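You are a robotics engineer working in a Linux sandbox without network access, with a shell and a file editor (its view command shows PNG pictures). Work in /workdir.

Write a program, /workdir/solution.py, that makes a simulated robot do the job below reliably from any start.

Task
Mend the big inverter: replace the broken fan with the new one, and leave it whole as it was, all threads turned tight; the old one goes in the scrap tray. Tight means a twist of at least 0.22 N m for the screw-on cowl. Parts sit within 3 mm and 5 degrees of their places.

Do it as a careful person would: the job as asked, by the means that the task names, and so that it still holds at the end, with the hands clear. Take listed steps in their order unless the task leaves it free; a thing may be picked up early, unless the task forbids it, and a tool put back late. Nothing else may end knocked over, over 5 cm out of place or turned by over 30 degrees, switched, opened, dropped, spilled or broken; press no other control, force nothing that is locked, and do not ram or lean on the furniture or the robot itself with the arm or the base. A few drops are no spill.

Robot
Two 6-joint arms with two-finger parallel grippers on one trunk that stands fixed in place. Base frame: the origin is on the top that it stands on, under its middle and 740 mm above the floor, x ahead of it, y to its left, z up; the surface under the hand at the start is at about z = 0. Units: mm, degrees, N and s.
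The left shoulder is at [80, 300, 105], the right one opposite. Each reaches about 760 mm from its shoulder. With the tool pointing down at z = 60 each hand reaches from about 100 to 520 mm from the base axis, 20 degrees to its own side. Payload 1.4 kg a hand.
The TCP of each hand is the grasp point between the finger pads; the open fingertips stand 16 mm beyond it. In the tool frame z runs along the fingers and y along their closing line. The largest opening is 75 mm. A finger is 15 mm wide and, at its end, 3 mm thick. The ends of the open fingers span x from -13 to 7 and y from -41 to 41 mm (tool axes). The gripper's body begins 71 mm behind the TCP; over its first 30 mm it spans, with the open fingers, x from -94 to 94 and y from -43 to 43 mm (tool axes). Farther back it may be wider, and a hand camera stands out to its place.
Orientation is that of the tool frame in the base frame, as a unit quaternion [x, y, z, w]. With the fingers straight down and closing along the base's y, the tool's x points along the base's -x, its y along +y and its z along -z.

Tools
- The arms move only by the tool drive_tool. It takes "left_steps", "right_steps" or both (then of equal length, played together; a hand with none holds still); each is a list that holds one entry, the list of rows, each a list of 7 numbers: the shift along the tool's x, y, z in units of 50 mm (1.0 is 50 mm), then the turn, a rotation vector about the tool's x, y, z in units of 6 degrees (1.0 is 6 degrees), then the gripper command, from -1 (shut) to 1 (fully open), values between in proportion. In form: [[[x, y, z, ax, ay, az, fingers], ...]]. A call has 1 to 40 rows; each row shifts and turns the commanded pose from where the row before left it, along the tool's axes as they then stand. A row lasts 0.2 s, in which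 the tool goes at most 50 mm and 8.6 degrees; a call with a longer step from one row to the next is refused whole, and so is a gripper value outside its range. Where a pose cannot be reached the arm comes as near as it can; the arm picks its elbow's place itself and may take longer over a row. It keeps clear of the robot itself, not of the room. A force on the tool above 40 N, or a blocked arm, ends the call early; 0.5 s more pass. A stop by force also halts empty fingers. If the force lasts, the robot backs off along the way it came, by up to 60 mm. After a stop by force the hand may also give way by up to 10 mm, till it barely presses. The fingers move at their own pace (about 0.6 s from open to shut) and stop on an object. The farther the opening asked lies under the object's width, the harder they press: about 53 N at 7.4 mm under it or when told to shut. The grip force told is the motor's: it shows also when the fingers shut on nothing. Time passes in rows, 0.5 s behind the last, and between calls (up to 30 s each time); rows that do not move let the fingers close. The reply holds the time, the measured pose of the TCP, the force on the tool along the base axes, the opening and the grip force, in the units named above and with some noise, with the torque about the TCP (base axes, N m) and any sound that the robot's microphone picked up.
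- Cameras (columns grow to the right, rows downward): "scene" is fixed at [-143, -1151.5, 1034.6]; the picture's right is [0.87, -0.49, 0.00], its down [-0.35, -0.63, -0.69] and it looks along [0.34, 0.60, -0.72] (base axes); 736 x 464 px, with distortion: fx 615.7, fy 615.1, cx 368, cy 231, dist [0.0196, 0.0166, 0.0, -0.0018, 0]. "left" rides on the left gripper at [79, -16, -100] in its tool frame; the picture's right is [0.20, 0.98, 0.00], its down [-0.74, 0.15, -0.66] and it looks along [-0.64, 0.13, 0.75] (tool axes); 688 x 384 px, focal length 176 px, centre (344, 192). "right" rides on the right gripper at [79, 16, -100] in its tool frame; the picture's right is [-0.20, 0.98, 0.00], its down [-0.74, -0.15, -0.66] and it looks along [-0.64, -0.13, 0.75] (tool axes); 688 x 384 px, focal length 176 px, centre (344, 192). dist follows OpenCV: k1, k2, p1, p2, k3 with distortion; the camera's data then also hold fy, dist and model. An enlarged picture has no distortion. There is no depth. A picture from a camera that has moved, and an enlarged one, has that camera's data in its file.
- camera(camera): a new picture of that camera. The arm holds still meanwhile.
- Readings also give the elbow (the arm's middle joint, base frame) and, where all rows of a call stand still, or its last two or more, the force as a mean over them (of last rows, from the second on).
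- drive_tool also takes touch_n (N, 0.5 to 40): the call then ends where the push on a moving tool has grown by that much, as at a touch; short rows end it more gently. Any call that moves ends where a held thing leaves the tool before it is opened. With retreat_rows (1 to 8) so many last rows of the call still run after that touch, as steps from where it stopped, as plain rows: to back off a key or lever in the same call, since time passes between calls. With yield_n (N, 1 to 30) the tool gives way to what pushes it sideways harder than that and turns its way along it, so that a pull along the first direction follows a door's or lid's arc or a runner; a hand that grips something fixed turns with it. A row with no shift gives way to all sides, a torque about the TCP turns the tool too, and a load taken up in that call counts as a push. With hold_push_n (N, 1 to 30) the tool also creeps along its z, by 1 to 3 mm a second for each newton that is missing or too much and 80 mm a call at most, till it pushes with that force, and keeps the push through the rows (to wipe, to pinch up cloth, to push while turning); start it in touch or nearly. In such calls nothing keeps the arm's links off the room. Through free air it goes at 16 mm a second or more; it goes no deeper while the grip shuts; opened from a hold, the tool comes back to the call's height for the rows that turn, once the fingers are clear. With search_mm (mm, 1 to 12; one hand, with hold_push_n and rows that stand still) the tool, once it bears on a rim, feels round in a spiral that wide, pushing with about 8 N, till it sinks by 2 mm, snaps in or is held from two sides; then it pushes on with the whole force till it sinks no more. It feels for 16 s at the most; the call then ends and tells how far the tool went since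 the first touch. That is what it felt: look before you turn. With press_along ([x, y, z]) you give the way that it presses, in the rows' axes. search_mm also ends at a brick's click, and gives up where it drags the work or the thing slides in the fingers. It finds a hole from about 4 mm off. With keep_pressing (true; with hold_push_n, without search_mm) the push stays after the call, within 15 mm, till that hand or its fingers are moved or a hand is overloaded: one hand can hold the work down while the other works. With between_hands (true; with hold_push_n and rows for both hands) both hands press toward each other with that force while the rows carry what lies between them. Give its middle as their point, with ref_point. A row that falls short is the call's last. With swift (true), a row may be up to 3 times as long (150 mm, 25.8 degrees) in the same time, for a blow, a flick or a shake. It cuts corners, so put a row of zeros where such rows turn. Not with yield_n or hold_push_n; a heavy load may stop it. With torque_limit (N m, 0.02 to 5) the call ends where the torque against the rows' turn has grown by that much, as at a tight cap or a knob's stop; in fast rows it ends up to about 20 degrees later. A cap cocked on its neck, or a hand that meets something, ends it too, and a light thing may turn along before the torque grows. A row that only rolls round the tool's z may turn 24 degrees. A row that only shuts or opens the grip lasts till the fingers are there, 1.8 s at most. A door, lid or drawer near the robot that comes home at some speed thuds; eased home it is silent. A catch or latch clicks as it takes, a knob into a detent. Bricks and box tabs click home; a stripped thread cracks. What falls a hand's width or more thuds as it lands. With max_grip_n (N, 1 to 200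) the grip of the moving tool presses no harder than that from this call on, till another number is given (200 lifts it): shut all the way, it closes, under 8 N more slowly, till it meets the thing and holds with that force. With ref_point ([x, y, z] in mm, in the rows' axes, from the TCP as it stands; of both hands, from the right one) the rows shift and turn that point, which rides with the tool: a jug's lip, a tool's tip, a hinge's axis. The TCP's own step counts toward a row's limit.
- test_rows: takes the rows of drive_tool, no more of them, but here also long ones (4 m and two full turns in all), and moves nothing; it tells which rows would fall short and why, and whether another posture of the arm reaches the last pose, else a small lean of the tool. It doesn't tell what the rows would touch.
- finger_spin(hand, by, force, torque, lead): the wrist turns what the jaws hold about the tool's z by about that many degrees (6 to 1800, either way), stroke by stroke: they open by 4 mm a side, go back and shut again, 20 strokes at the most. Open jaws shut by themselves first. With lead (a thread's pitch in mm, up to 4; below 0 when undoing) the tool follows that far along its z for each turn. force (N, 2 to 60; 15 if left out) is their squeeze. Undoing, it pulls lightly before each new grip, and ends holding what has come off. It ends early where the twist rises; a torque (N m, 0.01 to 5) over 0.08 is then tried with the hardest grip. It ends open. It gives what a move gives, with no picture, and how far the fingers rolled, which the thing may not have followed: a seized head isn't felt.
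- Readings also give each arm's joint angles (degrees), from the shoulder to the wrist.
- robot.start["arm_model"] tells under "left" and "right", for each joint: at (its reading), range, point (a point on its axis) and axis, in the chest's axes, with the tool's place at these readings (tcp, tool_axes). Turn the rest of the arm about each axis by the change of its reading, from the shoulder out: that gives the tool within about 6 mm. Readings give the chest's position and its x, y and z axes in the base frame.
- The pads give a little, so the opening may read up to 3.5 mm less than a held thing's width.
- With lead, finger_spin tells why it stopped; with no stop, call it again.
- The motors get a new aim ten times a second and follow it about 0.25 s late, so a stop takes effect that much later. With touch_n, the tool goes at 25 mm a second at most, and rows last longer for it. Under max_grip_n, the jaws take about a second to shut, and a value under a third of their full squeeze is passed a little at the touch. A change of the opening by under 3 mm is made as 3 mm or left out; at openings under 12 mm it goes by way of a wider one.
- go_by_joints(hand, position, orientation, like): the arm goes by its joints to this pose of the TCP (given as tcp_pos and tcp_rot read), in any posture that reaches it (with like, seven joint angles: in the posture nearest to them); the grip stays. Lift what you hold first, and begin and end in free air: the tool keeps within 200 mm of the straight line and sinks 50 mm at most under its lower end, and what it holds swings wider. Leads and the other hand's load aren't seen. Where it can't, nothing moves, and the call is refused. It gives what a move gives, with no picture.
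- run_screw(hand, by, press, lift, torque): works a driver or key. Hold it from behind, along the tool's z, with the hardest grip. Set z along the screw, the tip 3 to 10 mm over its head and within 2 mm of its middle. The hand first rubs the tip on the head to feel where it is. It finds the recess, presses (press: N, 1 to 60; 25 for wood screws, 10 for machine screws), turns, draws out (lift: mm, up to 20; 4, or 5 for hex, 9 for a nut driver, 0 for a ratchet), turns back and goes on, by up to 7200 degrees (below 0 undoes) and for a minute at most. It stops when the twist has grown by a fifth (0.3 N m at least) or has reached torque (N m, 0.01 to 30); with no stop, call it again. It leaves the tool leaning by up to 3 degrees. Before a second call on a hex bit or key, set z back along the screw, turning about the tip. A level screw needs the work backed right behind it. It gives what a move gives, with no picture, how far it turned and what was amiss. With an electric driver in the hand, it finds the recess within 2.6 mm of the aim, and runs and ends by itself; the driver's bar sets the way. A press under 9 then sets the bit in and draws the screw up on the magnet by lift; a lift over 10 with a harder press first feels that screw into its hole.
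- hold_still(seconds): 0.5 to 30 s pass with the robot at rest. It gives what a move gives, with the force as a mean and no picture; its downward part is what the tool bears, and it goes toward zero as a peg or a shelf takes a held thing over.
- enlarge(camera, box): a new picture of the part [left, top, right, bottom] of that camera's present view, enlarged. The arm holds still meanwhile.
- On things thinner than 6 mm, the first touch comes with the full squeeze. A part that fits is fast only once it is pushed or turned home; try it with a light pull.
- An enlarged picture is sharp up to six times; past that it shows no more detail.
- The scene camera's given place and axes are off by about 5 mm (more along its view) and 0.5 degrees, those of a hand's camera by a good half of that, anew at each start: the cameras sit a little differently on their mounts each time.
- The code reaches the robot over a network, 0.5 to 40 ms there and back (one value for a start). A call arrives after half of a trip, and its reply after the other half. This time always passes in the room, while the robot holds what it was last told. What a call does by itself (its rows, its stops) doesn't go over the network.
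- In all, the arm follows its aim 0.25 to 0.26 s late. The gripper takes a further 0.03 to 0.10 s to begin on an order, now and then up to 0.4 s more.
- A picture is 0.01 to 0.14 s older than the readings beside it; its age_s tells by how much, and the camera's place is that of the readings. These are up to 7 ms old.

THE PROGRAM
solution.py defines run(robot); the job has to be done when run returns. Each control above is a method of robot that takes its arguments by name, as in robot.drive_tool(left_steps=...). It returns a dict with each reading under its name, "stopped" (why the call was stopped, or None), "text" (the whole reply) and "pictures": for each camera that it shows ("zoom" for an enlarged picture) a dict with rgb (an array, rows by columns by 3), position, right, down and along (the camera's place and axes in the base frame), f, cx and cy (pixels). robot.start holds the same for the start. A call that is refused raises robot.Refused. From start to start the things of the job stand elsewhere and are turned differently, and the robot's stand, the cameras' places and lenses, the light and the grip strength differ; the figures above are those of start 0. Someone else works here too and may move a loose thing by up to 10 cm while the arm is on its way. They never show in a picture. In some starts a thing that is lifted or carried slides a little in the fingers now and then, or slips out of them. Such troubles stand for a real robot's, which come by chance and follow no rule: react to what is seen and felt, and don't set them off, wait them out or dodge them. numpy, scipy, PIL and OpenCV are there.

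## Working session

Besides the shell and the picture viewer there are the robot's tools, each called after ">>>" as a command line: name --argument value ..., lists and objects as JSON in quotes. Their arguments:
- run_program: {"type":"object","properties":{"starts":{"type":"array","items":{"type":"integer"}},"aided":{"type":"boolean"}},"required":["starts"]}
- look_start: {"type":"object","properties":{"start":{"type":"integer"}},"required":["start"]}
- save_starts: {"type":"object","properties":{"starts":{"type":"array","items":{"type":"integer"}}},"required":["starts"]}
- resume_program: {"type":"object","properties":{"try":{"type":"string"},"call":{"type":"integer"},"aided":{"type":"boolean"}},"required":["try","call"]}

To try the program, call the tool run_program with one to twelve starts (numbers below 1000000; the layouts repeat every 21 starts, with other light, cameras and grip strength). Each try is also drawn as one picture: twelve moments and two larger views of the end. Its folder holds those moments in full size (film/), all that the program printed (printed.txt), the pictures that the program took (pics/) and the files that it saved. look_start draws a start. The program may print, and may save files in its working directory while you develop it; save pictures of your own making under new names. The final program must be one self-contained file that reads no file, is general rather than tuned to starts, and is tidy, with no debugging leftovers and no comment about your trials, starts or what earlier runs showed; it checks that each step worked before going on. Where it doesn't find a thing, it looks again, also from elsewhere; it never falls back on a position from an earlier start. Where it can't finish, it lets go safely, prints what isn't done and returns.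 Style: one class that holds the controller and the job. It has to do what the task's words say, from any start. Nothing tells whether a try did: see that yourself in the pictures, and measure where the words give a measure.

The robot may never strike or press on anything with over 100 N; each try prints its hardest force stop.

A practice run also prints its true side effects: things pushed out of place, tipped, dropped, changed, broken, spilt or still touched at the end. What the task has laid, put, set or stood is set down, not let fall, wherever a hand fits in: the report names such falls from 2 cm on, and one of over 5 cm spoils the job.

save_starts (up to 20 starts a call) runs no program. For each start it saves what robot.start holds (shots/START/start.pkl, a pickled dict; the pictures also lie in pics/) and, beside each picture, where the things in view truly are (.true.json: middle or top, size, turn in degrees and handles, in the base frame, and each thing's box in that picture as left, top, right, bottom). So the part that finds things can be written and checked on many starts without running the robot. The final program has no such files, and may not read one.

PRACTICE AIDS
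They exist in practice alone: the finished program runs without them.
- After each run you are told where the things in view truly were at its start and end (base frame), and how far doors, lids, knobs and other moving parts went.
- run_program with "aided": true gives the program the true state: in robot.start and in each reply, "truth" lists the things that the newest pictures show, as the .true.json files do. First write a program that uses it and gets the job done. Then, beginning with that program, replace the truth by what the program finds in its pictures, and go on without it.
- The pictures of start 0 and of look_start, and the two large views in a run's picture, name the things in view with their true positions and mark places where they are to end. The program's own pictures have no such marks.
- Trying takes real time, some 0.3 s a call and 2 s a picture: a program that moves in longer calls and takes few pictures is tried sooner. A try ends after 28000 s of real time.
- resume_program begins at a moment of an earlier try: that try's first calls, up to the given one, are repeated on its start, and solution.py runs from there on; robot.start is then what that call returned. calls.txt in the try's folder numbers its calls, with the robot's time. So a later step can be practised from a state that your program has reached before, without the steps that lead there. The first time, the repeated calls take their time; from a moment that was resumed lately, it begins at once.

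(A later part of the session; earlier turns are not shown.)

```bash
cd /workdir; cat src/part1.py
```

```text
"""Mend the big inverter: cowl off, filter out, change the fan, filter in, cowl on tight.

Lengths are in mm and angles in degrees. A pose is a 4 x 4 matrix. The frame of a thing lies in
the middle of its underside, x along its grip bar; that of the inverter lies under its neck.
"""
from types import SimpleNamespace as Record

import cv2
import numpy as np
from numpy.lib.stride_tricks import sliding_window_view
from scipy.ndimage import gaussian_filter1d, maximum_filter
from scipy.optimize import least_squares
from scipy.spatial import ConvexHull
from scipy.spatial.distance import cdist
from scipy.spatial.transform import Rotation

X, Y, Z = np.eye(3)
ZERO = np.zeros(3)


def frame(position=(0, 0, 0), axes=np.eye(3)):
    pose = np.eye(4)
    pose[:3, :3], pose[:3, 3] = axes, position
    return pose


def shift(x, y, z):
    return frame((x, y, z))


def turn(vector):
    return frame(axes=Rotation.from_rotvec(vector, degrees=True).as_matrix())


def upright(x, y, z, yaw):
    return shift(x, y, z) @ turn(yaw * Z)


def nudged(pose, step):
    """The pose shifted by step[:3] and turned about its own origin by step[3:]."""
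    return frame(pose[:3, 3] + step[:3], turn(step[3:])[:3, :3] @ pose[:3, :3])


def gap(start, end):
    """The step that nudges one pose to another."""
    spin = Rotation.from_matrix(end[:3, :3] @ start[:3, :3].T).as_rotvec(degrees=True)
    return np.r_[end[:3, 3] - start[:3, 3], spin]


def placed(pose, points):
    """Points of a frame, or of each in a stack of frames, in the frame that the pose is given in."""
    return points @ np.swapaxes(pose[..., :3, :3], -1, -2) + pose[..., None, :3, 3]


def heading(pose):
    return np.degrees(np.arctan2(pose[1, 0], pose[0, 0]))


def lean(pose):
    return np.degrees(np.arccos(np.clip(pose[2, 2], -1, 1)))


def wrapped(angle, period=360):
    return (angle + period / 2) % period - period / 2


def length(vectors):
    return np.linalg.norm(vectors, axis=-1)


def grid(*ranges):
    return np.stack(np.meshgrid(*ranges, indexing="ij"), -1).reshape(-1, len(ranges)).astype(float)


def around(half, step):
    return step * np.arange(-round(half / step), round(half / step) + 1)


def solid(corners):
    """A convex body, as its corners and the planes of its faces."""
    corners = np.array(corners, float)
    return Record(corners=corners, planes=np.unique(ConvexHull(corners).equations.round(5), axis=0))


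def block(xs, ys, zs):
    return solid(grid(xs, ys, zs))


def drum(radii, zs, angles=range(0, 360, 20), middle=(0, 0)):
    radius, angle, z = grid(radii, np.radians(angles), zs).T
    return solid(np.c_[middle[0] + radius * np.cos(angle), middle[1] + radius * np.sin(angle), z])


def wall(inner, outer, zs):
    return [drum((inner, outer), zs, (angle, angle + 15, angle + 30)) for angle in range(0, 360, 30)]


def edge(start, end, lighter, faces=(Z, Z), count=1):
    """Samples of an edge: point, direction, way to its lighter side, two normals that must face the camera."""
    start, end = np.array(start, float), np.array(end, float)
    return np.array([[start + (end - start) * (i + 0.5) / count, (end - start) / length(end - start), lighter, *faces]
                     for i in range(count)])


def tinted(tint, *edges):
    """Edges with a sixth row: the weights of red, green and blue by which one side is lighter (0: either)."""
    edges = np.vstack(edges)
    return np.concatenate([edges, np.tile(tint, (len(edges), 1, 1))], axis=1)


def spun(count, *edges):
    """Edges repeated evenly round z."""
    return np.vstack([np.vstack(edges) @ turn(360 * i / count * Z)[:3, :3].T for i in range(count)])


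def circle(radius, z, lighter, face=Z, count=48):
    return spun(count, edge((radius, -1, z), (radius, 1, z), lighter, (face, face)))


def outline(half_x, half_y, z, outward, facing=0, step=4, corner=2):
    """A rectangle, lighter outside (outward 1) or inside (-1), of walls that face the camera (1) or not (-1)."""
    return spun(2, *[edge(out * side - along * (half - corner) + z * Z, out * side + along * (half - corner) + z * Z,
                          outward * out, (facing * out if facing else Z, Z), round(2 * (half - corner) / step))
                     for out, side, along, half in ((X, half_x, Y, half_y), (Y, half_y, X, half_x))])


def silhouette(half, height, outward):
    """The outline of a square box against what lies behind it."""
    uprights = [edge((half, side * half, 2), (half, side * half, height - 2), outward * side * Y, (X, -side * Y), 7)
                for side in (1, -1)]
    return np.vstack([outline(half, half, height, outward, -1), outline(half, half, 0, outward, 1), spun(4, *uprights)])


def stripes(count, inner, outer, half_width, z, samples):
    return spun(count, *[edge((inner, side * half_width, z), (outer, side * half_width, z), -side * Y, count=samples)
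                         for side in (1, -1)])


def box_lines(half_x, half_y, low, high, step=1):
    """The twelve edges of a box, each as its own set of samples."""
    lines = [((x, -half_y, z), (x, half_y, z)) for x in (-half_x, half_x) for z in (low, high)]
    lines += [((-half_x, y, z), (half_x, y, z)) for y in (-half_y, half_y) for z in (low, high)]
    lines += [((x, y, low), (x, y, high)) for x in (-half_x, half_x) for y in (-half_y, half_y)]
    return [edge(start, end, (1, 1, 1), (ZERO, ZERO), round(length(np.subtract(end, start))))[2:-2:step]
            for start, end in lines]


def cup_form(radius, top, yaws, rests, marks, *edges):
    """A cup with its mouth down, as it looks from any side; the marks tell how it is turned.

    Turned over, it lies on its handle and on its rim at one of the rests.
    """
    flanks = [edge((radius, 0, 2), (radius, 0, top - 2), X, (turn(-side * Z)[:3, 0], -turn(side * Z)[:3, 0]), top // 5)
              for side in (3.2, -3.2)]
    rings = [circle(radius, 0, X, ZERO, 64), circle(radius - 4, 0, X, -Z, 64), circle(radius - 4, top - 4, X, -Z),
             circle(radius - 0.6, top - 0.6, X, ZERO, 64)]
    return Record(edges=tinted(ZERO, spun(72, *flanks), *rings, *edges), marks=tinted(ZERO, *marks), yaws=yaws,
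                  turns=range(0, 360, 6), sides=range(0, 360, 30), half=radius, hollow=True, rests=grid([156], rests),
                  solids=[drum([radius], (top - 4, top)), *wall(radius - 3, radius, (0, top))])


PALE, BLUE, BROWN = (0, 0.5, 0.5), (0, 0, 1), (1.3, 0, -0.9)
RED, YELLOW, NEUTRAL = (1, -0.5, -0.5), (0.2, 0.8, -1), (-1, 0, 1)


def fan_model(hue, *edges):
    hole, bar = circle(27.9, 25, X), (17.7, 5.7, 25, 40.7)
    solids = [block((-30, 30), (-30, 30), (0, 25)), block((-18, 18), (-6, 6), (25, 41))]
    form = Record(edges=tinted(ZERO, *box_lines(30, 30, 0, 25, 4), hole, circle(27.9, 0, X, -Z)), solids=solids[:1],
                  marks=tinted(ZERO, *box_lines(*bar, 3), spun(2, edge((-26, 2.5, 0), (26, 2.5, 0), Y, (-Z, -Z), 14))),
                  yaws=np.arange(0, 90, 15), turns=range(0, 360, 90), sides=range(0, 360, 90), half=30, hollow=False,
                  rests=[*grid([90], range(0, 360, 90)), *grid([127], (0, 180)), *grid([146], (90, 270))])
    return Record(
        top=25, height=41, radius=34, span=42, period=180, likeness=90, hue=hue, bar=box_lines(*bar),
        edges=np.vstack([tinted(PALE, hole[abs(hole[:, 0, 1]) > 8]), *edges]), solids=solids, form=form,
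        entry=86, seat=55, rest=57, hold=35.5, widths=(12, 36), grips=range(0, 360, 90), rise=50)


def inverter_model():
    body = [block((-178, -31), (-78, 78), (0, 85)), block((31, 88), (-78, 78), (0, 85)),
            block((-31, 31), (31, 78), (0, 85)), block((-31, 31), (-78, -31), (0, 85))]
    lid = outline(125, 75.6, 85, -1, 0, 10)
    lid[:, 0, 0] -= 45
    edges = tinted(RED, lid, outline(35, 35, 85, 1), circle(50.3, 98, X, -X, 96), circle(50.3, 85, X, X, 96))
    return Record(top=85, radius=70, span=62, period=360, likeness=360, hue=None, bar=[], edges=edges,
                  solids=body + wall(46.7, 50.3, (85, 98)))


MODELS = {
    "inverter": inverter_model(),
    "cowl": Record(
        top=44, height=64, radius=55, span=55, period=180, likeness=18, hue=NEUTRAL, bar=box_lines(23.7, 6.7, 44, 63.7),
        edges=tinted(PALE, stripes(20, 31.5, 48.5, 2.25, 44, 3), circle(30, 44, X, Z, 20), circle(50, 44, -X, Z, 20)),
        solids=[drum([55], (0, 44)), block((-24, 24), (-7, 7), (44, 64))],
        form=cup_form(55, 44, (0, 6, 12), (90, 270), box_lines(23.7, 6.7, 44, 63.7, 2),
                      stripes(20, 31.5, 48.5, 2.25, 44, 3)),
        entry=98, seat=86, rest=92, hold=55.5, widths=(14, 48), grips=range(0, 360, 90), rise=42),
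    "filter": Record(
        top=19, height=34, radius=45, span=45, period=60, likeness=60, hue=NEUTRAL, bar=[],
        edges=tinted(PALE, stripes(6, 11, 39, 1.6, 19.8, 6), circle(40.9, 19, X), circle(45.1, 19, -X, -X)),
        solids=[drum([45], (0, 19)), drum([9], (19, 34))],
        form=cup_form(45, 19, (0, 15, 30, 45), range(0, 360, 90), [circle(9, 34, X, ZERO, 16)],
                      stripes(6, 11, 39, 1.6, 19.8, 5), circle(41, 19, X)),
        entry=98, seat=85, rest=85, hold=30, widths=(17, 17), grips=range(0, 360, 30), rise=36),
    "old fan": fan_model(NEUTRAL, tinted(BLUE, silhouette(30, 25, -1))),
    "new fan": fan_model((-1.5, 0, 1), tinted(BROWN, silhouette(30, 25, 1)), tinted(PALE, outline(30, 30, 24.6, -1, 1))),
    "tray": Record(
        top=30, radius=60, span=90, period=180, likeness=180, hue=(0, 1, -1), bar=[],
        edges=tinted(YELLOW, outline(70, 60, 30, -1, -1, 6, 10), outline(68, 58, 1, -1, 1, 6, 10)),
        solids=[block((-68, 68), (-58, 58), (1, 4))] + [block((s * 66, s * 68), (-58, 58), (1, 30)) for s in (1, -1)]
        + [block((-68, 68), (s * 56, s * 58), (1, 30)) for s in (1, -1)]),
}


def middle_of(model, pose):
    return pose[:3, 3] + model.top / 2 * pose[:3, 2]


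def finger_points(opening, sides=(1, -1)):
    depth, back, out, side = grid(np.linspace(0, 1, 5), (0, 0.5, 1), (0, 1), sides).T
    return np.c_[5 - back * (12.5 + 63.5 * depth), side * (opening / 2 + out * (3.5 + 20.5 * depth)), 17 - 75 * depth]


def finger_solids(opening):
    return [solid(finger_points(opening, [side])) for side in (1, -1)]


def finger_shape(opening, camera_side):
    """The outlines of the far and the near fingertip, as the hand's camera sees them."""
    outlines = {-1: [(-25.1, 0.6, -5.1), (-7.2, 0.8, 16.6), (4.6, 1.05, 16.8), (4.7, 2.75, 16.8), (3.9, 6, 4.3),
                     (2.95, 9.05, -7.4)],
                1: [(-24.8, 0.75, -4.9), (-5.75, 0.65, 17.6), (4.1, 1.5, 16.45), (4.15, 3.2, 16.45), (3.8, 5.85, 4.25),
                    (2.75, 8.55, -7.5)]}
    edges = []
    for nearness, corners in outlines.items():
        side = nearness * camera_side
        corners = (np.array(corners) + (0, opening / 2, 0)) * (1, side, 1)
        lighter = (-side * Y, -side * Y, Z, side * Y, side * Y)
        for start, end, way, count in zip(corners, corners[1:], lighter, (10, 4, 2, 6, 6)):
            edges.append(edge(start + 0.1 * (end - start), end - 0.1 * (end - start), way, (-Z, -Z), count))
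    return Record(edges=tinted((1, 0, 0), *edges), solids=[])


def camera_pose(picture):
    axes = Rotation.from_matrix(np.array([picture["right"], picture["down"], picture["along"]]).T).as_matrix()
    return frame(picture["position"], axes)


def view_of(picture, pose):
    return Record(rgb=np.asarray(picture["rgb"], np.float32), pose=pose, dist=picture.get("dist"),
                  focal=np.array([picture["f"], picture.get("fy", picture["f"])]),
                  centre=np.array([picture["cx"], picture["cy"]]))


def project(view, points):
    local = (points - view.pose[:3, 3]) @ view.pose[:3, :3]
    flat = local[..., :2] / np.maximum(local[..., 2:], 1)
    if view.dist is not None:
        square = np.minimum((flat ** 2).sum(-1, keepdims=True), 4)
        flat = flat * (1 + square * (view.dist[0] + square * view.dist[1]))
    return flat * view.focal + view.centre


def pixels_per_mm(view, point):
    return view.focal[0] / max((point - view.pose[:3, 3]) @ view.pose[:3, 2], 30)


def sample(image, pixels, outside=0.0):
    """The image at rows and columns of pixel places."""
    pixels = np.clip(pixels, -9, 9999).astype(np.float32)
    return np.concatenate([cv2.remap(image, part, None, cv2.INTER_LINEAR, borderValue=(outside,) * 4)
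                           for part in np.array_split(pixels, len(pixels) // 30000 + 1)])


def hidden(eye, points, bodies):
    """Which points lie behind one of the bodies, a list of (pose, solid, slack)."""
    covered = np.zeros(len(points), bool)
    for pose, body, slack in bodies:
        normals = body.planes[:, :3] @ pose[:3, :3].T
        height = (points - pose[:3, 3]) @ normals.T + body.planes[:, 3] - slack
        rate = (eye - points) @ normals.T + 1e-9
        enters = np.where(rate < 0, -height / rate, 0).max(1)
        leaves = np.where(rate > 0, -height / rate, 1).min(1)
        covered |= np.maximum(enters, 0) < np.minimum(leaves, 1)
    return covered


def visible(view, pose, shape, bodies=()):
    """The samples of a shape's edges that neither it nor other bodies hide."""
    rays = np.linalg.solve(pose, view.pose[:, 3])[:3] - shape.edges[:, 0]
    faces = shape.edges[:, 3:5]
    edges = shape.edges[((rays[:, None] * faces).sum(2) >= 0.01 * length(rays)[:, None] * length(faces)).all(1)]
    points, bodies = placed(pose, edges[:, 0]), [(pose, part, -0.8) for part in shape.solids] + list(bodies)
    pixels = project(view, points)
    inside = ((pixels > 4) & (pixels < np.array(view.rgb.shape[1::-1]) - 5)).all(1)
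    return edges[inside & ~hidden(view.pose[:3, 3], points, bodies)]


def edge_pixels(view, pose, edges):
    """Where the samples fall in the picture, and the unit steps across to their lighter sides."""
    pixels, ahead, aside = (project(view, placed(pose, edges[:, 0] + 0.1 * way)) for way in (0, edges[:, 1], edges[:, 2]))
    across = (ahead - pixels)[:, ::-1] * (-1, 1)
    across *= (np.sign((across * (aside - pixels)).sum(1)) / (length(across) + 1e-12))[:, None]
    return pixels, across


def slope_fields(view, blur):
    """The slopes of each colour along the picture's rows and columns, as shares of the brightness."""
    smooth = cv2.GaussianBlur(view.rgb, (0, 0), blur)
    return [np.gradient(smooth, axis=axis) * np.float32(blur) / (smooth.mean(2, keepdims=True) + 15) for axis in (1, 0)]


def match(view, fields, pose, shape, offsets, bodies=()):
    """How well (up to 1) the edges lie on the picture's slopes, for the pose shifted by each of the offsets."""
    edges = visible(view, pose, shape, bodies)
    if len(edges) < 6:
        return np.zeros(len(offsets))
    across = edge_pixels(view, pose, edges)[1]
    pixels = project(view, placed(pose, edges[:, 0]) + offsets[:, None])
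    right, down = (np.einsum("ijk,jk->ij", sample(field, pixels), edges[:, 5]) for field in fields)
    return ((right * across[:, 0] + down * across[:, 1]) / (np.hypot(right, down) + 0.06)).sum(1) / (len(edges) + 6)


def find_edges(view, pose, edges, reach):
    """For each sample the nearby point of the picture where it gets lighter fastest, and how clearly."""
    pixels, across = edge_pixels(view, pose, edges)
    steps = around(reach + 3, 0.5)
    lines = pixels[:, None] + steps[:, None] * across[:, None]
    colours = np.mean([sample(view.rgb, lines + side * across[:, None, ::-1] * (-1, 1)) for side in around(2, 1)], 0)
    slopes = 2 * gaussian_filter1d(colours, 1.8, axis=1, order=1)
    slopes = (slopes * edges[:, None, 5]).sum(2) if edges[:, 5].any() else length(slopes) / 1.7
    favoured = slopes * np.exp(-0.35 * (steps / reach) ** 2)
    best, row = favoured[:, 6:-6].argmax(1) + 6, np.arange(len(edges))
    before, peak, after = (slopes[row, best + i] for i in (-1, 0, 1))
    offset = steps[best] + 0.25 * np.clip((before - after) / np.minimum(before - 2 * peak + after, -1e-6), -2, 2)
    clarity = peak / (colours[row, best].mean(1) + 15) * (peak + 0.2 >= np.maximum(before, after))
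    return pixels + offset[:, None] * across, across, np.clip((clarity - 0.008) / 0.04, 0, 1)


def fit(view, pose, shape, spread, bodies=(), reach=3.0):
    """Fit a shape to a picture, from a pose that is known to within spread (six values).

    Gives the pose, the share of the visible samples that lie on an edge, and their number.
    """
    prior, firmness = pose, np.diag(np.array(spread, float) ** -2)
    scale = pixels_per_mm(view, placed(pose, shape.edges[:, 0]).mean(0))
    for span in np.maximum([reach * scale, 0.7 * reach * scale, 0.4 * reach * scale, 3, 2], 2):
        shown = visible(view, pose, shape, bodies)
        if len(shown) < 12:
            return prior, 0.0, 0
        found, across, clarity = find_edges(view, pose, shown, span)
        for narrowing in (2, 3, 4.5, 6):
            points = placed(pose, shown[:, 0])
            pixels = project(view, points)
            misses = ((found - pixels) * across).sum(1)
            rates = np.stack([((project(view, points + 0.01 * way) - pixels) * across).sum(1) for way in (X, Y, Z)], 1)
            rates = 100 * np.c_[rates, np.radians(np.cross(points - pose[:3, 3], rates))]
            noise = max(0.8, span / narrowing)
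            weighted = rates.T * clarity / (1 + (misses / noise) ** 2) ** 2 / noise ** 2
            pose = nudged(pose, np.linalg.solve(weighted @ rates + firmness,
                                                weighted @ misses + firmness @ gap(pose, prior)))
    good = (abs(misses) < max(1.2, 0.4 * scale)) & (clarity > 0.1)
    return pose, good.mean(), int(good.sum())


def blobs(view, model, z, xs, ys, step=4.0):
    """Places, best first, where a patch of the thing's hue and size stands out on all sides."""
    xs, ys = (np.arange(low - 120, high + 120, step) for low, high in (xs, ys))
    points = grid(xs, ys, [z + model.top]).reshape(len(xs), len(ys), 3)
    hues = cv2.GaussianBlur(np.log(view.rgb + 8) @ np.float32(model.hue), (0, 0), 1)
    plan = sample(hues, project(view, points), np.nan)
    plan[np.isnan(plan)] = np.median(hues)
    x, y = np.meshgrid(*[around(1.6 * model.radius + 16, step)] * 2, indexing="ij")
    radius, sector = np.hypot(x, y), np.arctan2(y, x) // (np.pi / 4) % 8
    ring = (radius > 1.6 * model.radius) & (radius < 1.6 * model.radius + 16)
    inner, *outer = (cv2.filter2D(plan, -1, (mask / mask.sum()).astype(np.float32))
                     for mask in [radius < 0.9 * model.radius] + [ring & (sector == i) for i in range(8)])
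    contrast = inner - np.sort(outer, axis=0)[2:7].mean(0)
    border = round(120 / step)
    peaks = (contrast == maximum_filter(contrast, round(model.radius / step))) & (contrast > 0.04)
    peaks[:border] = peaks[-border:] = peaks[:, :border] = peaks[:, -border:] = False
    order = np.argsort(-contrast[peaks])
    return points[peaks][order] - model.top * Z, contrast[peaks][order]


def bar_evidence(view, pose, model, bodies):
    """How clearly the picture shows lines, lighter or darker, where the grip bar has its edges."""
    total, step = 0.0, pixels_per_mm(view, pose[:3, 3] + model.top * Z) / 4
    for line in model.bar:
        shown = visible(view, pose, Record(edges=line, solids=model.solids), bodies)
        if len(shown) > 3:
            pixels, across = edge_pixels(view, pose, shown)
            grey = sample(view.rgb, pixels[:, None] + around(8, 1)[:, None] * step * across[:, None]).mean(2)
            slopes = gaussian_filter1d(np.log(grey + 10), 1.5, axis=1, order=1)[:, 4:-4]
            agreement = abs((slopes / (abs(slopes) + 0.005)).mean(0)).max()
            total += length(pixels[-1] - pixels[0]) * (agreement - 0.4)
    return total


def recognise(view, model, guesses, offsets, spread, bodies=(), enough=0.6):
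    """The thing's pose, fitted from the likeliest of the shifted guesses, or None where it isn't there."""
    fields = slope_fields(view, max(1.3 * pixels_per_mm(view, guesses[0][:3, 3] + model.top * Z), 1))
    scores = np.array([match(view, fields, guess, model, offsets, bodies) for guess in guesses])
    turns, fits = np.array([gap(guesses[0], guess)[3:] for guess in guesses]), []
    for _ in range(4):
        guess, offset = np.unravel_index(scores.argmax(), scores.shape)
        pose = shift(*offsets[offset]) @ guesses[guess]
        for reach in (3, 2):
            pose, share, count = fit(view, pose, model, spread, bodies, reach)
        fits.append((share * count / (count + 6), share >= enough and count >= 22, pose))
        if share > 0.85 and count > 40:
            break
        scores[np.ix_(length(turns - turns[guess]) < 9, length(offsets - offsets[offset]) < 5)] = -1
    _, found, pose = max(fits, key=lambda entry: entry[0])
    return pose if found else None


def along_bar(view, pose, model, bodies):
    """Of the turns in which a thing's body looks alike, that which its grip bar shows."""
    turns = [pose @ turn(angle * Z) for angle in range(0, model.period, model.likeness)]
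    return max(turns, key=lambda turned: bar_evidence(view, turned, model, bodies))


def grain(view, blur):
    """The direction of the picture's sharp edges, whichever side is lighter, as cosine and sine of twice their angle."""
    blur = max(blur, 1)
    right, down = (fine - broad / 3 for fine, broad in zip(slope_fields(view, blur), slope_fields(view, 3 * blur)))
    strength = (right ** 2 + down ** 2).mean(2, keepdims=True) + 0.012 ** 2
    return np.dstack([(right ** 2 - down ** 2).mean(2), 2 * (right * down).mean(2)]) / strength


def edge_grain(view, pose, edges):
    """Where the samples fall in the picture, the grain they should find there, and weights that undo their crowding."""
    pixels, across = edge_pixels(view, pose, edges)
    apart = cdist(pixels, pixels) / pixels_per_mm(view, pose[:3, 3])
    return pixels, np.c_[across[:, 0] ** 2 - across[:, 1] ** 2, 2 * across.prod(1)], 1 / np.maximum(1 - apart / 5, 0).sum(1)


def likely_attitudes(view, model, middle):
    """Out of all attitudes of a thing near a point, the distinct poses that suit the picture best."""
    scale, reach, trials = pixels_per_mm(view, middle), 11, []
    cell, ray = 3 * scale, (middle - view.pose[:3, 3]) / length(middle - view.pose[:3, 3])
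    field = cv2.GaussianBlur(grain(view, 0.8 * scale), (0, 0), 2.2 * scale)
    field = cv2.resize(field, None, fx=1 / cell, fy=1 / cell, interpolation=cv2.INTER_AREA)
    windows = sliding_window_view(np.pad(field, [(reach, reach + 1)] * 2 + [(0, 0)]), [2 * reach + 1] * 2, (0, 1))
    for index, yaw in grid(range(300), model.form.yaws):
        attitude = (upright(*middle, 137.508 * index) @ turn(np.degrees(np.arccos(1 - (index + 0.5) / 150)) * Y)
                    @ upright(0, 0, -model.top / 2, yaw))
        edges = visible(view, attitude, model.form)
        for depth in (-16, 0, 16, 32):
            pose = frame(depth * ray) @ attitude
            pixels, ways, weights = edge_grain(view, pose, edges)
            columns, rows = np.clip((pixels + 0.5) / cell, 0, field.shape[1::-1]).astype(int).T
            scores = np.tensordot(ways * weights[:, None], windows[rows, columns], 2) / np.sqrt(weights.sum() + 10)
            offset = np.subtract(np.unravel_index(scores.argmax(), scores.shape), reach)[::-1] * cell
            trials.append((scores.max(), frame(view.pose[:3, :2] @ offset / pixels_per_mm(view, pose[:3, 3])) @ pose))
    poses = []
    for _, pose in sorted(trials, key=lambda trial: -trial[0])[:500]:
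        if all(length(pose[:3, 3] - other[:3, 3]) > 15 or pose[:3, 2] @ other[:3, 2] < 0.95 for other in poses):
            poses.append(pose)
    return poses[:12]


def redness(view, points):
    """The share of the points at which the picture shows the inverter's red."""
    colours = sample(view.rgb, project(view, points)[None])[0]
    return np.mean(colours @ RED > 0.25 * colours.sum(1))


def recognise_tumbled(view, model, guess, bodies):
    """The pose of a thing that lies in any attitude near a guess, or None; of its like turns, that nearest the guess."""
    middle = middle_of(model, guess)
    field = grain(view, 0.35 * pixels_per_mm(view, middle))
    marked = Record(edges=np.vstack([model.form.edges, model.form.marks]), solids=model.form.solids + model.solids[1:])

    def support(pose, shape):
        edges = visible(view, pose, shape, bodies)
        if len(edges) == 0:
            return 0.0, 0.0
        pixels, ways, weights = edge_grain(view, pose, edges)
        agreement = weights @ (sample(field, pixels[None])[0] * ways).sum(1)
        return agreement - 0.3 * weights.sum(), agreement / (weights.sum() + 20)

    def ranked(poses, shape):
        for reach in (4, 2.5, 1.5):
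            poses = [fit(view, pose, shape, [10] * 6, bodies, reach)[0] for pose in poses]
        return sorted(poses, key=lambda pose: support(pose, shape), reverse=True)

    def by_marks(pose):
        turns = [pose @ flip @ turn(angle * Z) for flip in (np.eye(4), shift(0, 0, model.top) @ turn(180 * Y))
                 for angle in model.form.turns]
        return max(turns, key=lambda turned: support(turned, marked)[0] - 0.03 * length(gap(guess, turned)[3:]))

    best = ranked(map(by_marks, ranked([guess, *likely_attitudes(view, model, middle)], model.form)[:5]), marked)[0]
    for steps in np.random.default_rng(0).normal(0, 4, (4, 10, 6)):
        best = ranked([best, *(nudged(best, step) for step in steps)], marked)[0]
    best = by_marks(best)
    return best if support(best, marked)[1] > 0.48 else None
```

```bash
cd /workdir; cat src/part2.py; sed -n 1,420p src/part3.py
```

```text
FLIP = turn(180 * Y)


def arm_lengths(model, chest):
    """The arm's base and link vectors, read off its model at the posture with the tool straight down."""
    joints, pose, points = (0, 1, 3, 4, 5, 6), np.eye(4), []
    for joint, angle in zip(joints, (0, 0, 90, 90, 90, 0)):
        point, axis = np.array(model["point"][joint]), np.array(model["axis"][joint])
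        points.append(placed(pose, point[None])[0])
        pose = pose @ frame(point) @ turn(axis / length(axis) * (angle - model["at"][joint])) @ frame(-point)
    tcp = placed(pose, np.array([model["tcp"]]))[0]
    base, wrist = points[0] * (1, 1, 0), np.r_[points[5][:2], points[4][2]]
    links = np.diff([base, *points[1:4], wrist], axis=0) * (1, 0, 1)
    limits = np.array(model["range"], float)[list(joints)]
    limits[0], limits[2, 0] = np.array([-1, 1]) * abs(limits[0]).min(), 26
    return Record(base=base + chest, links=links, offset=(tcp - wrist) * (-1, 0, -1), limits=limits)


def skeleton(build, joints):
    """The places of the base, the shoulder, the elbow and the two wrist joints, for rows of joint angles."""
    q = np.atleast_2d(joints)
    pitches = np.cumsum(np.c_[np.zeros(len(q)), q[:, 1:4] - (0, 90, 90)], axis=1)
    links = [Rotation.from_euler("ZY", np.c_[q[:, 0], pitch], degrees=True).apply(link)
             for pitch, link in zip(pitches.T, build.links)]
    return build.base + np.cumsum([np.zeros((len(q), 3)), *links], axis=0)


def forward(build, joints):
    """The tool's poses for rows of joint angles."""
    q = np.atleast_2d(joints)
    axes = (Rotation.from_euler("ZY", np.c_[q[:, 0], q[:, 1:4].sum(1) - 180], degrees=True)
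            * Rotation.from_euler("XZ", np.c_[90 - q[:, 4], -q[:, 5]], degrees=True)).as_matrix() @ FLIP[:3, :3]
    poses = np.tile(np.eye(4), (len(q), 1, 1))
    poses[:, :3, :3], poses[:, :3, 3] = axes, skeleton(build, q)[-1] + axes @ build.offset
    return poses


def backward(build, poses):
    """Rows of joint angles for the tool's poses; an arm that is too short is left stretched."""
    poses = np.reshape(poses, (-1, 4, 4))
    wrist = poses[:, :3, 3] - poses[:, :3, :3] @ build.offset - build.base
    swing = np.degrees(np.arctan2(wrist[:, 1], wrist[:, 0]))
    local = Rotation.from_rotvec(np.outer(-swing, Z), degrees=True).as_matrix() @ poses[:, :3, :3] @ FLIP[:3, :3]
    pitch = np.arctan2(local[:, 0, 2], local[:, 2, 2])
    side = np.degrees(np.arcsin(np.clip(local[:, 1, 2], -1, 1)))
    roll = np.degrees(np.arctan2(local[:, 1, 0], local[:, 1, 1]))
    shoulder, upper, fore, hand = build.links @ (1, 0, -1j)
    span = length(wrist[:, :2]) - 1j * wrist[:, 2] - shoulder - hand * np.exp(1j * pitch)
    bend = np.arccos(np.clip((abs(span) ** 2 - abs(upper) ** 2 - abs(fore) ** 2) / (2 * abs(upper * fore)), -1, 1))
    elbow = bend - np.angle(fore / upper)
    lift = np.angle(span / (upper + fore * np.exp(1j * elbow)))
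    lift, elbow, pitch = np.degrees([lift, elbow, pitch])
    return np.c_[swing, lift, elbow + 90, pitch - lift - elbow + 90, 90 + side, -roll]


def surroundings(model, pose, margin):
    """Points round the part of a thing that is measured."""
    return placed(pose, drum([model.span + margin], (max(model.top - 30, 0), model.top + 5)).corners)


def stacked(goals):
    """The poses of a list of (pose, cost), shaped to be combined with each of some grips."""
    return np.array([pose for pose, _ in goals]).reshape(-1, 1, 4, 4)


def pinch(pads, tilt, width, cost):
    """A grip, in a thing's frame. The pads close along the y of their frame, tilted about it, and leave along its z."""
    return Record(pose=pads @ turn(-tilt * Y) @ FLIP @ shift(0, 0, -10), away=pads[:3, 2], width=width, cost=cost)


def handle_grip(model, yaw, tilt):
    width = model.widths[int(yaw % 180 == 90)]
    return pinch(upright(0, 0, model.hold, yaw), tilt, width, 0.4 * abs(tilt - 12) + 6 * (width > model.widths[0]))


def usual_grips(model):
    return [handle_grip(model, yaw, tilt) for yaw, tilt in grid(model.grips, (-15, 0, 10, 20, 30))]


def all_grips(model):
    """Also those for a thing that has tumbled: aslant, by its two faces, by a cup's wall and across a fan's frame."""
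    form, grips = model.form, usual_grips(model)
    grips += [handle_grip(model, yaw, tilt) for yaw, tilt in grid(model.grips, (-45, -30, 45))]
    for side, yaw, tilt in grid(form.sides, (90, 270), (-25, 0, 25)):
        rim = turn(side * Z) @ shift(form.half - 2, 0, 0)
        grips.append(pinch(rim @ shift(-2, 0, model.top / 2) @ turn(90 * Y) @ turn(yaw * Z), tilt, model.top, 25))
        if form.hollow:
            grips.append(pinch(rim @ shift(0, 0, 4) @ FLIP @ turn(yaw * Z), tilt, 4, 25 + 0.4 * abs(tilt)))
    if not form.hollow:
        grips += [pinch(upright(0, 0, model.top / 2, side) @ turn(tilt * Y) @ shift(0, 0, 5), 0, 2 * form.half, 20)
                  for side, tilt in grid(form.sides, range(0, 360, 15))]
    return grips


PLAY = np.array([0.16, 0, 0, 0, 0.12, 0.1])
PITCH = 3.0
FREE_TURN = 620
STROKE_TILT = 20
TWIST = 0.7
HAND = np.vstack([grid((-94, -60, -30, 0, 30, 60, 94), (-43, 0, 43), (-71,)), grid((-94, 104), (-43, 0, 43), (-105,)),
                  grid((-100, 10), (-50, 50), (-170, -230))])
LOOSE_HEIGHT = 64
WALL = 420
ZONE = ((60, 530), (-800, 800))
ON_BENCH, AT_NECK, IN_HAND = (5, 5, 5, 0.7, 0.7, 5), (4, 4, 0.7, 0.25, 0.25, 3), (3, 0.6, 3, 0.5, 3, 1)
LOOSE = (20, 20, 20, 6, 6, 10)
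HOVER = 32


class Mender:
    """Finds the parts, moves the arms and does the job. A step that goes wrong raises RuntimeError and is tried again."""

    def __init__(self, robot):
        self.robot = robot
        self.poses = {}
        self.fallen = set()
        self.avoided = []
        self.main = None
        self.turned = 0.0
        self.filter_yaw = None
        self.snapped = False
        self.arms = [self.new_arm(name, side) for name, side in (("left", 1), ("right", -1))]
        self.take_readings(robot.start)

    # Readings and the arms' own errors

    def new_arm(self, name, side):
        start = self.robot.start
        build = arm_lengths(start["arm_model"][name], np.array(start["chest position"]))
        reading = frame(start[f"{name}_tcp_pos"], Rotation.from_quat(start[f"{name}_tcp_rot"]).as_matrix())
        arm = Record(name=name, side=side, build=build, first=reading, command=reading, fingers=1.0,
                     joints=backward(build, reading)[0], lag=np.zeros(6), errors=np.zeros(15), calibrated=False,
                     mount=np.linalg.inv(reading) @ camera_pose(start["pictures"][name]), load=None, held=None,
                     grip=None, measured=False, barred=[])
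        home = self.post(arm, 0)
        arm.room = solid(np.vstack([placed(home, np.vstack([HAND, grid([0], (-45, 45), [17])])),
                                    drum([60], (0, 380), middle=build.base).corners]))
        return arm

    def take_readings(self, reply):
        for arm in self.arms:
            if f"{arm.name}_tcp_pos" in reply:
                axes = Rotation.from_quat(reply[f"{arm.name}_tcp_rot"]).as_matrix()
                arm.reading = frame(reply[f"{arm.name}_tcp_pos"], axes)
                joints = backward(arm.build, arm.reading)[0]
                arm.lag, arm.joints = np.clip(arm.lag + joints - arm.joints, -PLAY, PLAY), joints
                arm.opening, arm.torque = reply[f"{arm.name}_opening"], reply[f"{arm.name}_ft_torque"][2]

    def call(self, control, **arguments):
        try:
            reply = getattr(self.robot, control)(**arguments)
        except self.robot.Refused as refusal:
            raise RuntimeError(f"{control} was refused: {refusal}") from refusal
        self.take_readings(reply)
        self.snapped |= "snap" in reply.get("text", "")
        return reply

    @staticmethod
    def true_tool(arm, joints, errors):
        """Errors are six joint offsets, a shift of the base, and a shift and a turn of the camera."""
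        return shift(*errors[6:9]) @ forward(arm.build, joints + errors[:6])

    def tool(self, arm):
        return self.true_tool(arm, arm.joints - arm.lag, arm.errors)[0]

    @staticmethod
    def joints_for(arm, tools):
        return backward(arm.build, shift(*-arm.errors[6:9]) @ tools) - arm.errors[:6] + arm.lag

    def leeway(self, arm, joints):
        """How far the joints are from their ends, and the idle arm's elbow from the wall that may be beside it."""
        least = np.minimum(joints - arm.build.limits[:, 0], arm.build.limits[:, 1] - joints).min(-1)
        if arm is self.main:
            return least
        swing = np.radians(arm.side * joints[:, 0])
        elbow = arm.side * skeleton(arm.build, joints)[2, :, 1] + 55 * abs(np.sin(swing)) + 45 * abs(np.cos(swing))
        return np.minimum(least, (WALL + 8 - elbow) / 2)

    @staticmethod
    def bearing(arm, pose):
        x, y, _ = pose[:3, 3] - arm.build.base
        return np.degrees(np.arctan2(y, x))

    @staticmethod
    def distance(arm, pose):
        return length((pose[:3, 3] - arm.build.base)[:2])

    # Room to move

    def furniture(self, arm):
        """What is in a hand's way: the shelf, the mast, both arms, a wall beyond the idle arm, the tray."""
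        fixed = [solid([(x, y, z) for y in (-1000, 1000) for x, z in ((535, 0), (535, 75), (700, 380), (700, 0))]),
                 drum([50], (0, 90)), drum([32], (0, 700)), drum([52], (0, 150), middle=arm.build.base)]
        fixed += [other.room for other in self.arms if other is not arm]
        if self.main is not None:
            fixed.append(block((-200, 700), -self.main.side * np.array([WALL, 600]), (0, 700)))
        if "tray" in self.poses:
            fixed.append(solid(placed(self.poses["tray"], grid((-68, 68), (-58, 58), (0, 24)))))
        return [(np.eye(4), body) for body in fixed]

    def things(self, *but):
        return [(pose, part) for name, pose in self.poses.items() if name not in but for part in MODELS[name].solids]

    @staticmethod
    def clearance(points, obstacles):
        """The least distance from the obstacles of each set of points."""
        least = np.full(points.shape[:-2], np.inf)
        for pose, body in obstacles:
            heights = (points - pose[:3, 3]) @ (pose[:3, :3] @ body.planes[:, :3].T) + body.planes[:, 3]
            least = np.minimum(least, heights.max(-1).min(-1))
        return least

    def post(self, arm, bearing, distance=0):
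        """A high pose near the arm's base, from which its camera overlooks the bench."""
        return upright(*arm.build.base[:2], 0, bearing) @ shift(max(distance, 170), 0, 205) @ turn(-12 * Y) @ FLIP

    def within_reach(self, arm, tool):
        """The joints for a pose in free air, with the fingers tilted outward as far as the wrist needs."""
        axis = turn(self.bearing(arm, tool) * Z)[:3, 1]
        joints = self.joints_for(arm, np.array([nudged(tool, np.r_[0, 0, 0, -tilt * axis]) for tilt in range(60)]))
        fits = self.leeway(arm, joints) > 2.5
        if not fits.any():
            raise RuntimeError(f"a pose is beyond the {arm.name} arm")
        return joints[fits.argmax()]

    def line(self, arm, tool, step):
        """The joints on a straight way from a pose."""
        return np.array([self.within_reach(arm, shift(*part) @ tool)
                         for part in np.linspace(ZERO, step, int(length(step) / 15) + 2)])

    # Moving

    @staticmethod
    def rows_for(arm, joints, pace, turn_pace):
        """The robot's rows from the commanded pose through rows of joint angles, and the pose where they end."""
        rows, pose = [], arm.command
        for goal in forward(arm.build, joints):
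            step = gap(pose, goal)
            count = int(max(length(step[:3]) / pace, length(step[3:]) / turn_pace)) + 1
            for _ in range(count):
                axes = pose[:3, :3].T
                rows.append([*(axes @ step[:3] / count / 50).tolist(), *(axes @ step[3:] / count / 6).tolist(), arm.fingers])
                pose = nudged(pose, step / count)
        return rows, pose

    def play(self, arm, joints, pace, rests=0, **options):
        rows, arm.command = self.rows_for(arm, joints, pace, 7)
        rows += [[0.0] * 6 + [arm.fingers]] * rests
        for first in range(0, len(rows), 40):
            reply = self.call("drive_tool", **{f"{arm.name}_steps": [rows[first:first + 40]]}, **options)
            if reply["stopped"]:
                break
        miss = gap(arm.reading, arm.command)
        if reply["stopped"] or "hold_push_n" in options or length(miss[:3]) > 20 or length(miss[3:]) > 8:
            arm.command = arm.reading
        return reply

    def drive(self, arm, joints, pace=25.0, rests=0, **options):
        """Go through rows of joint angles, at most pace mm in a row of the robot's; back off from what stops the arm."""
        way = np.vstack([arm.joints, joints])
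        reply = self.play(arm, joints, pace, rests, **options)
        if arm.load and arm.opening < arm.grip.width / 2:
            self.find_fallen(arm)
        if reply["stopped"] and not {"touch_n", "torque_limit"} & set(options):
            self.avoided.append(self.tool(arm)[:3, 3])
            self.play(arm, way[:max(length(way - arm.joints).argmin(), 1)][::-1][:3], 8)
            raise RuntimeError(f"the {arm.name} arm met something")
        return reply

    def stay(self, arm, rests=0, **options):
        return self.drive(arm, backward(arm.build, arm.command), rests=rests, **options)

    def glide(self, arm, tool, pace=25.0, **options):
        joints = self.joints_for(arm, tool)
        if self.leeway(arm, joints)[0] < 0.8:
            raise RuntimeError(f"a pose is beyond the {arm.name} arm")
        return self.drive(arm, joints, pace, **options)

    def settle(self, arm, tool, tolerance=0.6, tries=5):
        """Work off what the soft joints leave between the tool and a pose in free air."""
        for _ in range(tries):
            miss = gap(self.tool(arm), tool)
            if length(miss[:3] * (1, 1, 0.6)) < tolerance and length(miss[3:]) < 1.2 * tolerance:
                return
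            arm.command = arm.reading
            self.glide(arm, tool, 8)

    def route(self, arm, goal):
        """The joints for going up, across at the lowest height that is clear, and down to the goal."""
        start = self.tool(arm)
        points = [HAND, finger_points(75 if arm.load is None else arm.opening)]
        if arm.load:
            points += [placed(arm.held, part.corners) for part in MODELS[arm.load].solids]
        points, fixed, things = np.vstack(points), self.furniture(arm), self.things(arm.load)
        margin = 8 if arm.calibrated else 22
        fixed_margin = min(4, self.clearance(placed(start, points), fixed) - 4)
        floor = LOOSE_HEIGHT + margin if length(gap(start, goal)[:2]) > 60 else margin
        for height in np.arange(max(start[2, 3], goal[2, 3]), 290, 8):
            up, down = (self.line(arm, pose, (height - pose[2, 3]) * Z) for pose in (start, goal))
            across = np.linspace(up[-1], down[-1], int(abs(down[-1] - up[-1]).max() / 3) + 2)
            swept = placed(self.true_tool(arm, across, arm.errors), points)
            if (self.clearance(swept, fixed).min() > fixed_margin and self.clearance(swept, things).min() > margin
                    and swept[..., 2].min() > floor):
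                return up, across[::-2][::-1], down[::-1]
        raise RuntimeError(f"no clear way for the {arm.name} hand")

    def follow(self, arm, up, across, down):
        top, end = self.true_tool(arm, down[[0, -1]], arm.errors)
        if abs(up[-1] - up[0]).max() > 0.4:
            self.drive(arm, up[1:])
        self.drive(arm, across, 30)
        if top[2, 3] > end[2, 3] + 2:
            self.settle(arm, top, 5, 2)
            self.drive(arm, down[1:], 15)
        self.settle(arm, end, 2.5, 3)
        if length(gap(self.tool(arm), end)[:3]) > 12:
            raise RuntimeError(f"the {arm.name} hand fell short")

    def travel(self, arm, goal):
        self.follow(arm, *self.route(arm, goal))

    def reaches(self, arm, goal):
        """Travel to a pose if there is a way; tells whether there was."""
        try:
            legs = self.route(arm, goal)
        except RuntimeError:
            return False
        self.follow(arm, *legs)
        return True

    def approach(self, arm, tool, offset):
        """Travel to an offset from a pose, or bar that pose from later plans if the arm can't get on to it."""
        try:
            legs = self.route(arm, shift(*offset) @ tool)
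            joints = np.vstack([*legs, self.line(arm, tool, offset)[::-1]])
            beside = self.joints_for(arm, np.array([shift(*step) @ tool for step in grid((-9, 9), (-9, 9), [0])]))
            rows = self.rows_for(arm, np.vstack([joints[::-(len(joints) // 30 + 1)][::-1], beside]), np.inf, np.inf)[0]
            if "fall short" in self.call("test_rows", **{f"{arm.name}_steps": [rows]})["text"]:
                raise RuntimeError(f"the {arm.name} arm would fall short")
        except RuntimeError:
            arm.barred.append(tool)
            return False
        self.follow(arm, *legs)
        return True

    def lower(self, arm, tool, beyond=0.0, touch=6, step=3.0, up=Z):
        """Go down to a pose, or so far beyond it, in short steps that keep to the line.

        It ends where something is in the way, and gives the height that is left.
        """
        left, halts = gap(tool, self.tool(arm))[:3] @ up, 0
        heights = np.linspace(left, -beyond, int(abs(left + beyond) / step) + 2)[1:]
        for count, height in enumerate([*heights, -beyond]):
            arm.command = nudged(arm.command, 0.7 * gap(arm.command, arm.reading))
            reply = self.glide(arm, shift(*height * up) @ tool, step * 0.7, touch_n=touch + 4 * halts if count else 18)
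            before, left = left, gap(tool, self.tool(arm))[:3] @ up
            halts = halts + 1 if reply["stopped"] and before - left < 1.2 else 0
            if halts == 2 or height == -beyond and not reply["stopped"]:
                break
        return left

    def rise(self, arm, height, pace=10.0, up=Z):
        self.drive(arm, self.line(arm, self.tool(arm), height * up)[1:], pace)

    def press(self, arm, force, rests=5):
        down = self.tool(arm)[:3, :3].T @ -Z
        return self.stay(arm, rests, hold_push_n=force, press_along=down.tolist())

    def set_fingers(self, arm, opening):
        arm.fingers = float(np.clip(opening / 37.5 - 1, -1, 1))
        self.stay(arm)

    def park(self, arm):
        home = self.post(arm, 0)
        if length(gap(self.tool(arm), home)[:3]) > 30:
            self.travel(arm, home)

    def use(self, arm):
        for other in self.arms:
            if other is not arm:
                self.park(other)

    # Seeing

    def snapshot(self, arm, points=None):
        """A picture of a hand's camera (the scene's for no arm), enlarged about the points if some are given."""
        name = arm.name if arm else "scene"
        if points is None:
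            picture = self.call("camera", camera=name)["pictures"][name]
        else:
            whole = self.robot.start["pictures"][name]
            eye = self.tool(arm) @ nudged(arm.mount, arm.errors[9:]) if arm else camera_pose(whole)
            size = np.array(whole["rgb"].shape[1::-1])
            pixels = np.clip(project(view_of(whole, eye), points), 0, size)
            half = size / 2 * np.clip((np.ptp(pixels, axis=0) / size).max(), 1 / 6, 0.99)
            centre = np.clip((pixels.min(0) + pixels.max(0)) / 2, half, size - half)
            box = np.r_[centre - half, centre + half].astype(int).tolist()
            picture = self.call("enlarge", camera=name, box=box)["pictures"]["zoom"]
        if arm is None:
            return view_of(picture, camera_pose(picture))
        reading = frame(arm.reading[:3, 3], camera_pose(picture)[:3, :3] @ arm.mount[:3, :3].T)
        joints = backward(arm.build, reading)[0] - arm.lag
        view = view_of(picture, self.true_tool(arm, joints, arm.errors)[0] @ nudged(arm.mount, arm.errors[9:]))
        view.joints = joints
        return view

    def limbs(self, arm):
        """An arm and its hand as rough bodies."""
        joints = skeleton(arm.build, arm.joints)[:, 0]
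        joints[0, 2], ball = 0, np.vstack([48 * np.eye(3), -48 * np.eye(3), grid(*[(-28, 28)] * 3)])
        links = [solid(np.vstack([start + ball, end + ball])) for start, end in zip(joints, joints[1:])]
        plate = (frame(joints[0]), block((-40, 40), (-105, 105), (0, 12)), 0)
        return [(np.eye(4), link, 0) for link in links] + [(self.tool(arm), solid(HAND), 0), plate]

    def covers(self, arm, name):
        """The bodies that may hide a thing from a camera."""
        poses = {other: pose for other, pose in self.poses.items() if other != name}
        bodies = [limb for other in self.arms if other is not arm for limb in self.limbs(other)]
        bodies += [(self.tool(other), finger, 1.5) for other in self.arms for finger in finger_solids(other.opening)]
        if arm and arm.load not in (None, name):
            poses[arm.load] = self.tool(arm) @ arm.held
        return bodies + [(pose, part, 1.0 if arm and other == arm.load else -0.5)
                         for other, pose in poses.items() for part in MODELS[other].solids]

    def examine(self, arm, view, name, guess, spread, half=12, heights=(0,), swing=None, enough=0.6):
        """Recognise a thing that stands about as guessed; of its like turns, give that nearest to the guess."""
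        model, covers = MODELS[name], self.covers(arm, name)
        step = 190 / model.radius
        turns = np.arange(0, model.likeness, step) if swing is None else around(swing, step)
        offsets = grid(around(half, 2), around(half, 2), heights)
        pose = recognise(view, model, [guess @ turn(angle * Z) for angle in turns], offsets, spread, covers, enough)
        if pose is None:
            return None
        pose = along_bar(view, pose, model, covers)
        return pose @ turn(model.period * round(wrapped(heading(guess) - heading(pose)) / model.period) * Z)

    def look(self, arm, name, half=12):
        """Measure a thing where it is thought to be; tells whether it is there."""
        model, known = MODELS[name], self.poses[name]
        guess = upright(*known[:3, 3], heading(known))
        if name in self.fallen:
            view = self.snapshot(arm, middle_of(model, known) + grid(*[(-1, 1)] * 3) * (model.span + half))
            pose = recognise_tumbled(view, model, known, self.covers(arm, name))
            pose = pose if pose is not None and self.plausible(view, name, pose) else None
        elif name == "inverter":
            view = self.snapshot(arm, surroundings(model, guess, half))
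            pose = self.examine(arm, view, name, shift(0, 0, -guess[2, 3]) @ guess, AT_NECK, 8, swing=6)
        else:
            view = self.snapshot(arm, surroundings(model, guess, half))
            pose = self.examine(arm, view, name, guess, ON_BENCH, half + 2, (-5, 0, 5))
        if pose is not None:
            self.poses[name] = pose
        return pose is not None

    def plausible(self, view, name, pose):
        """Whether a pose can be a thing's: not sunk in the bench or in another thing, and not just the lid's print."""
        corners, middle = placed(pose, MODELS[name].solids[0].corners), middle_of(MODELS[name], pose)
        others = self.things(name, "tray")
        inside = middle + (np.linspace(0.2, 0.9, 8)[:, None, None] * (corners - middle)).reshape(-1, 3)
        return (min(corners[:, 2].min(), self.clearance(corners, others)) > -12
                and self.clearance(middle[None], others) > 3 and redness(view, inside) < 0.4)

    def likely_places(self, arm, name, heights, last):
        """Where a camera's whole view shows something like a thing, the likeliest places first."""
        model, view, covers, places = MODELS[name], self.snapshot(arm), self.covers(arm, name), []
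        eye = view.pose[:3, 3]
        for height in heights:
            for place, contrast in zip(*blobs(view, model, height, *ZONE)):
                middle = (place + model.top * Z)[None]
                if name in self.fallen:
                    patch = middle + grid(around(20, 5), around(20, 5), [0])
                    possible = (height == 0 or self.on_inverter(place, 10)) and redness(view, patch) < 0.45
                    middle = eye + (middle - eye) * (eye[2] - height - 5) / (eye[2] - middle[0, 2])
```

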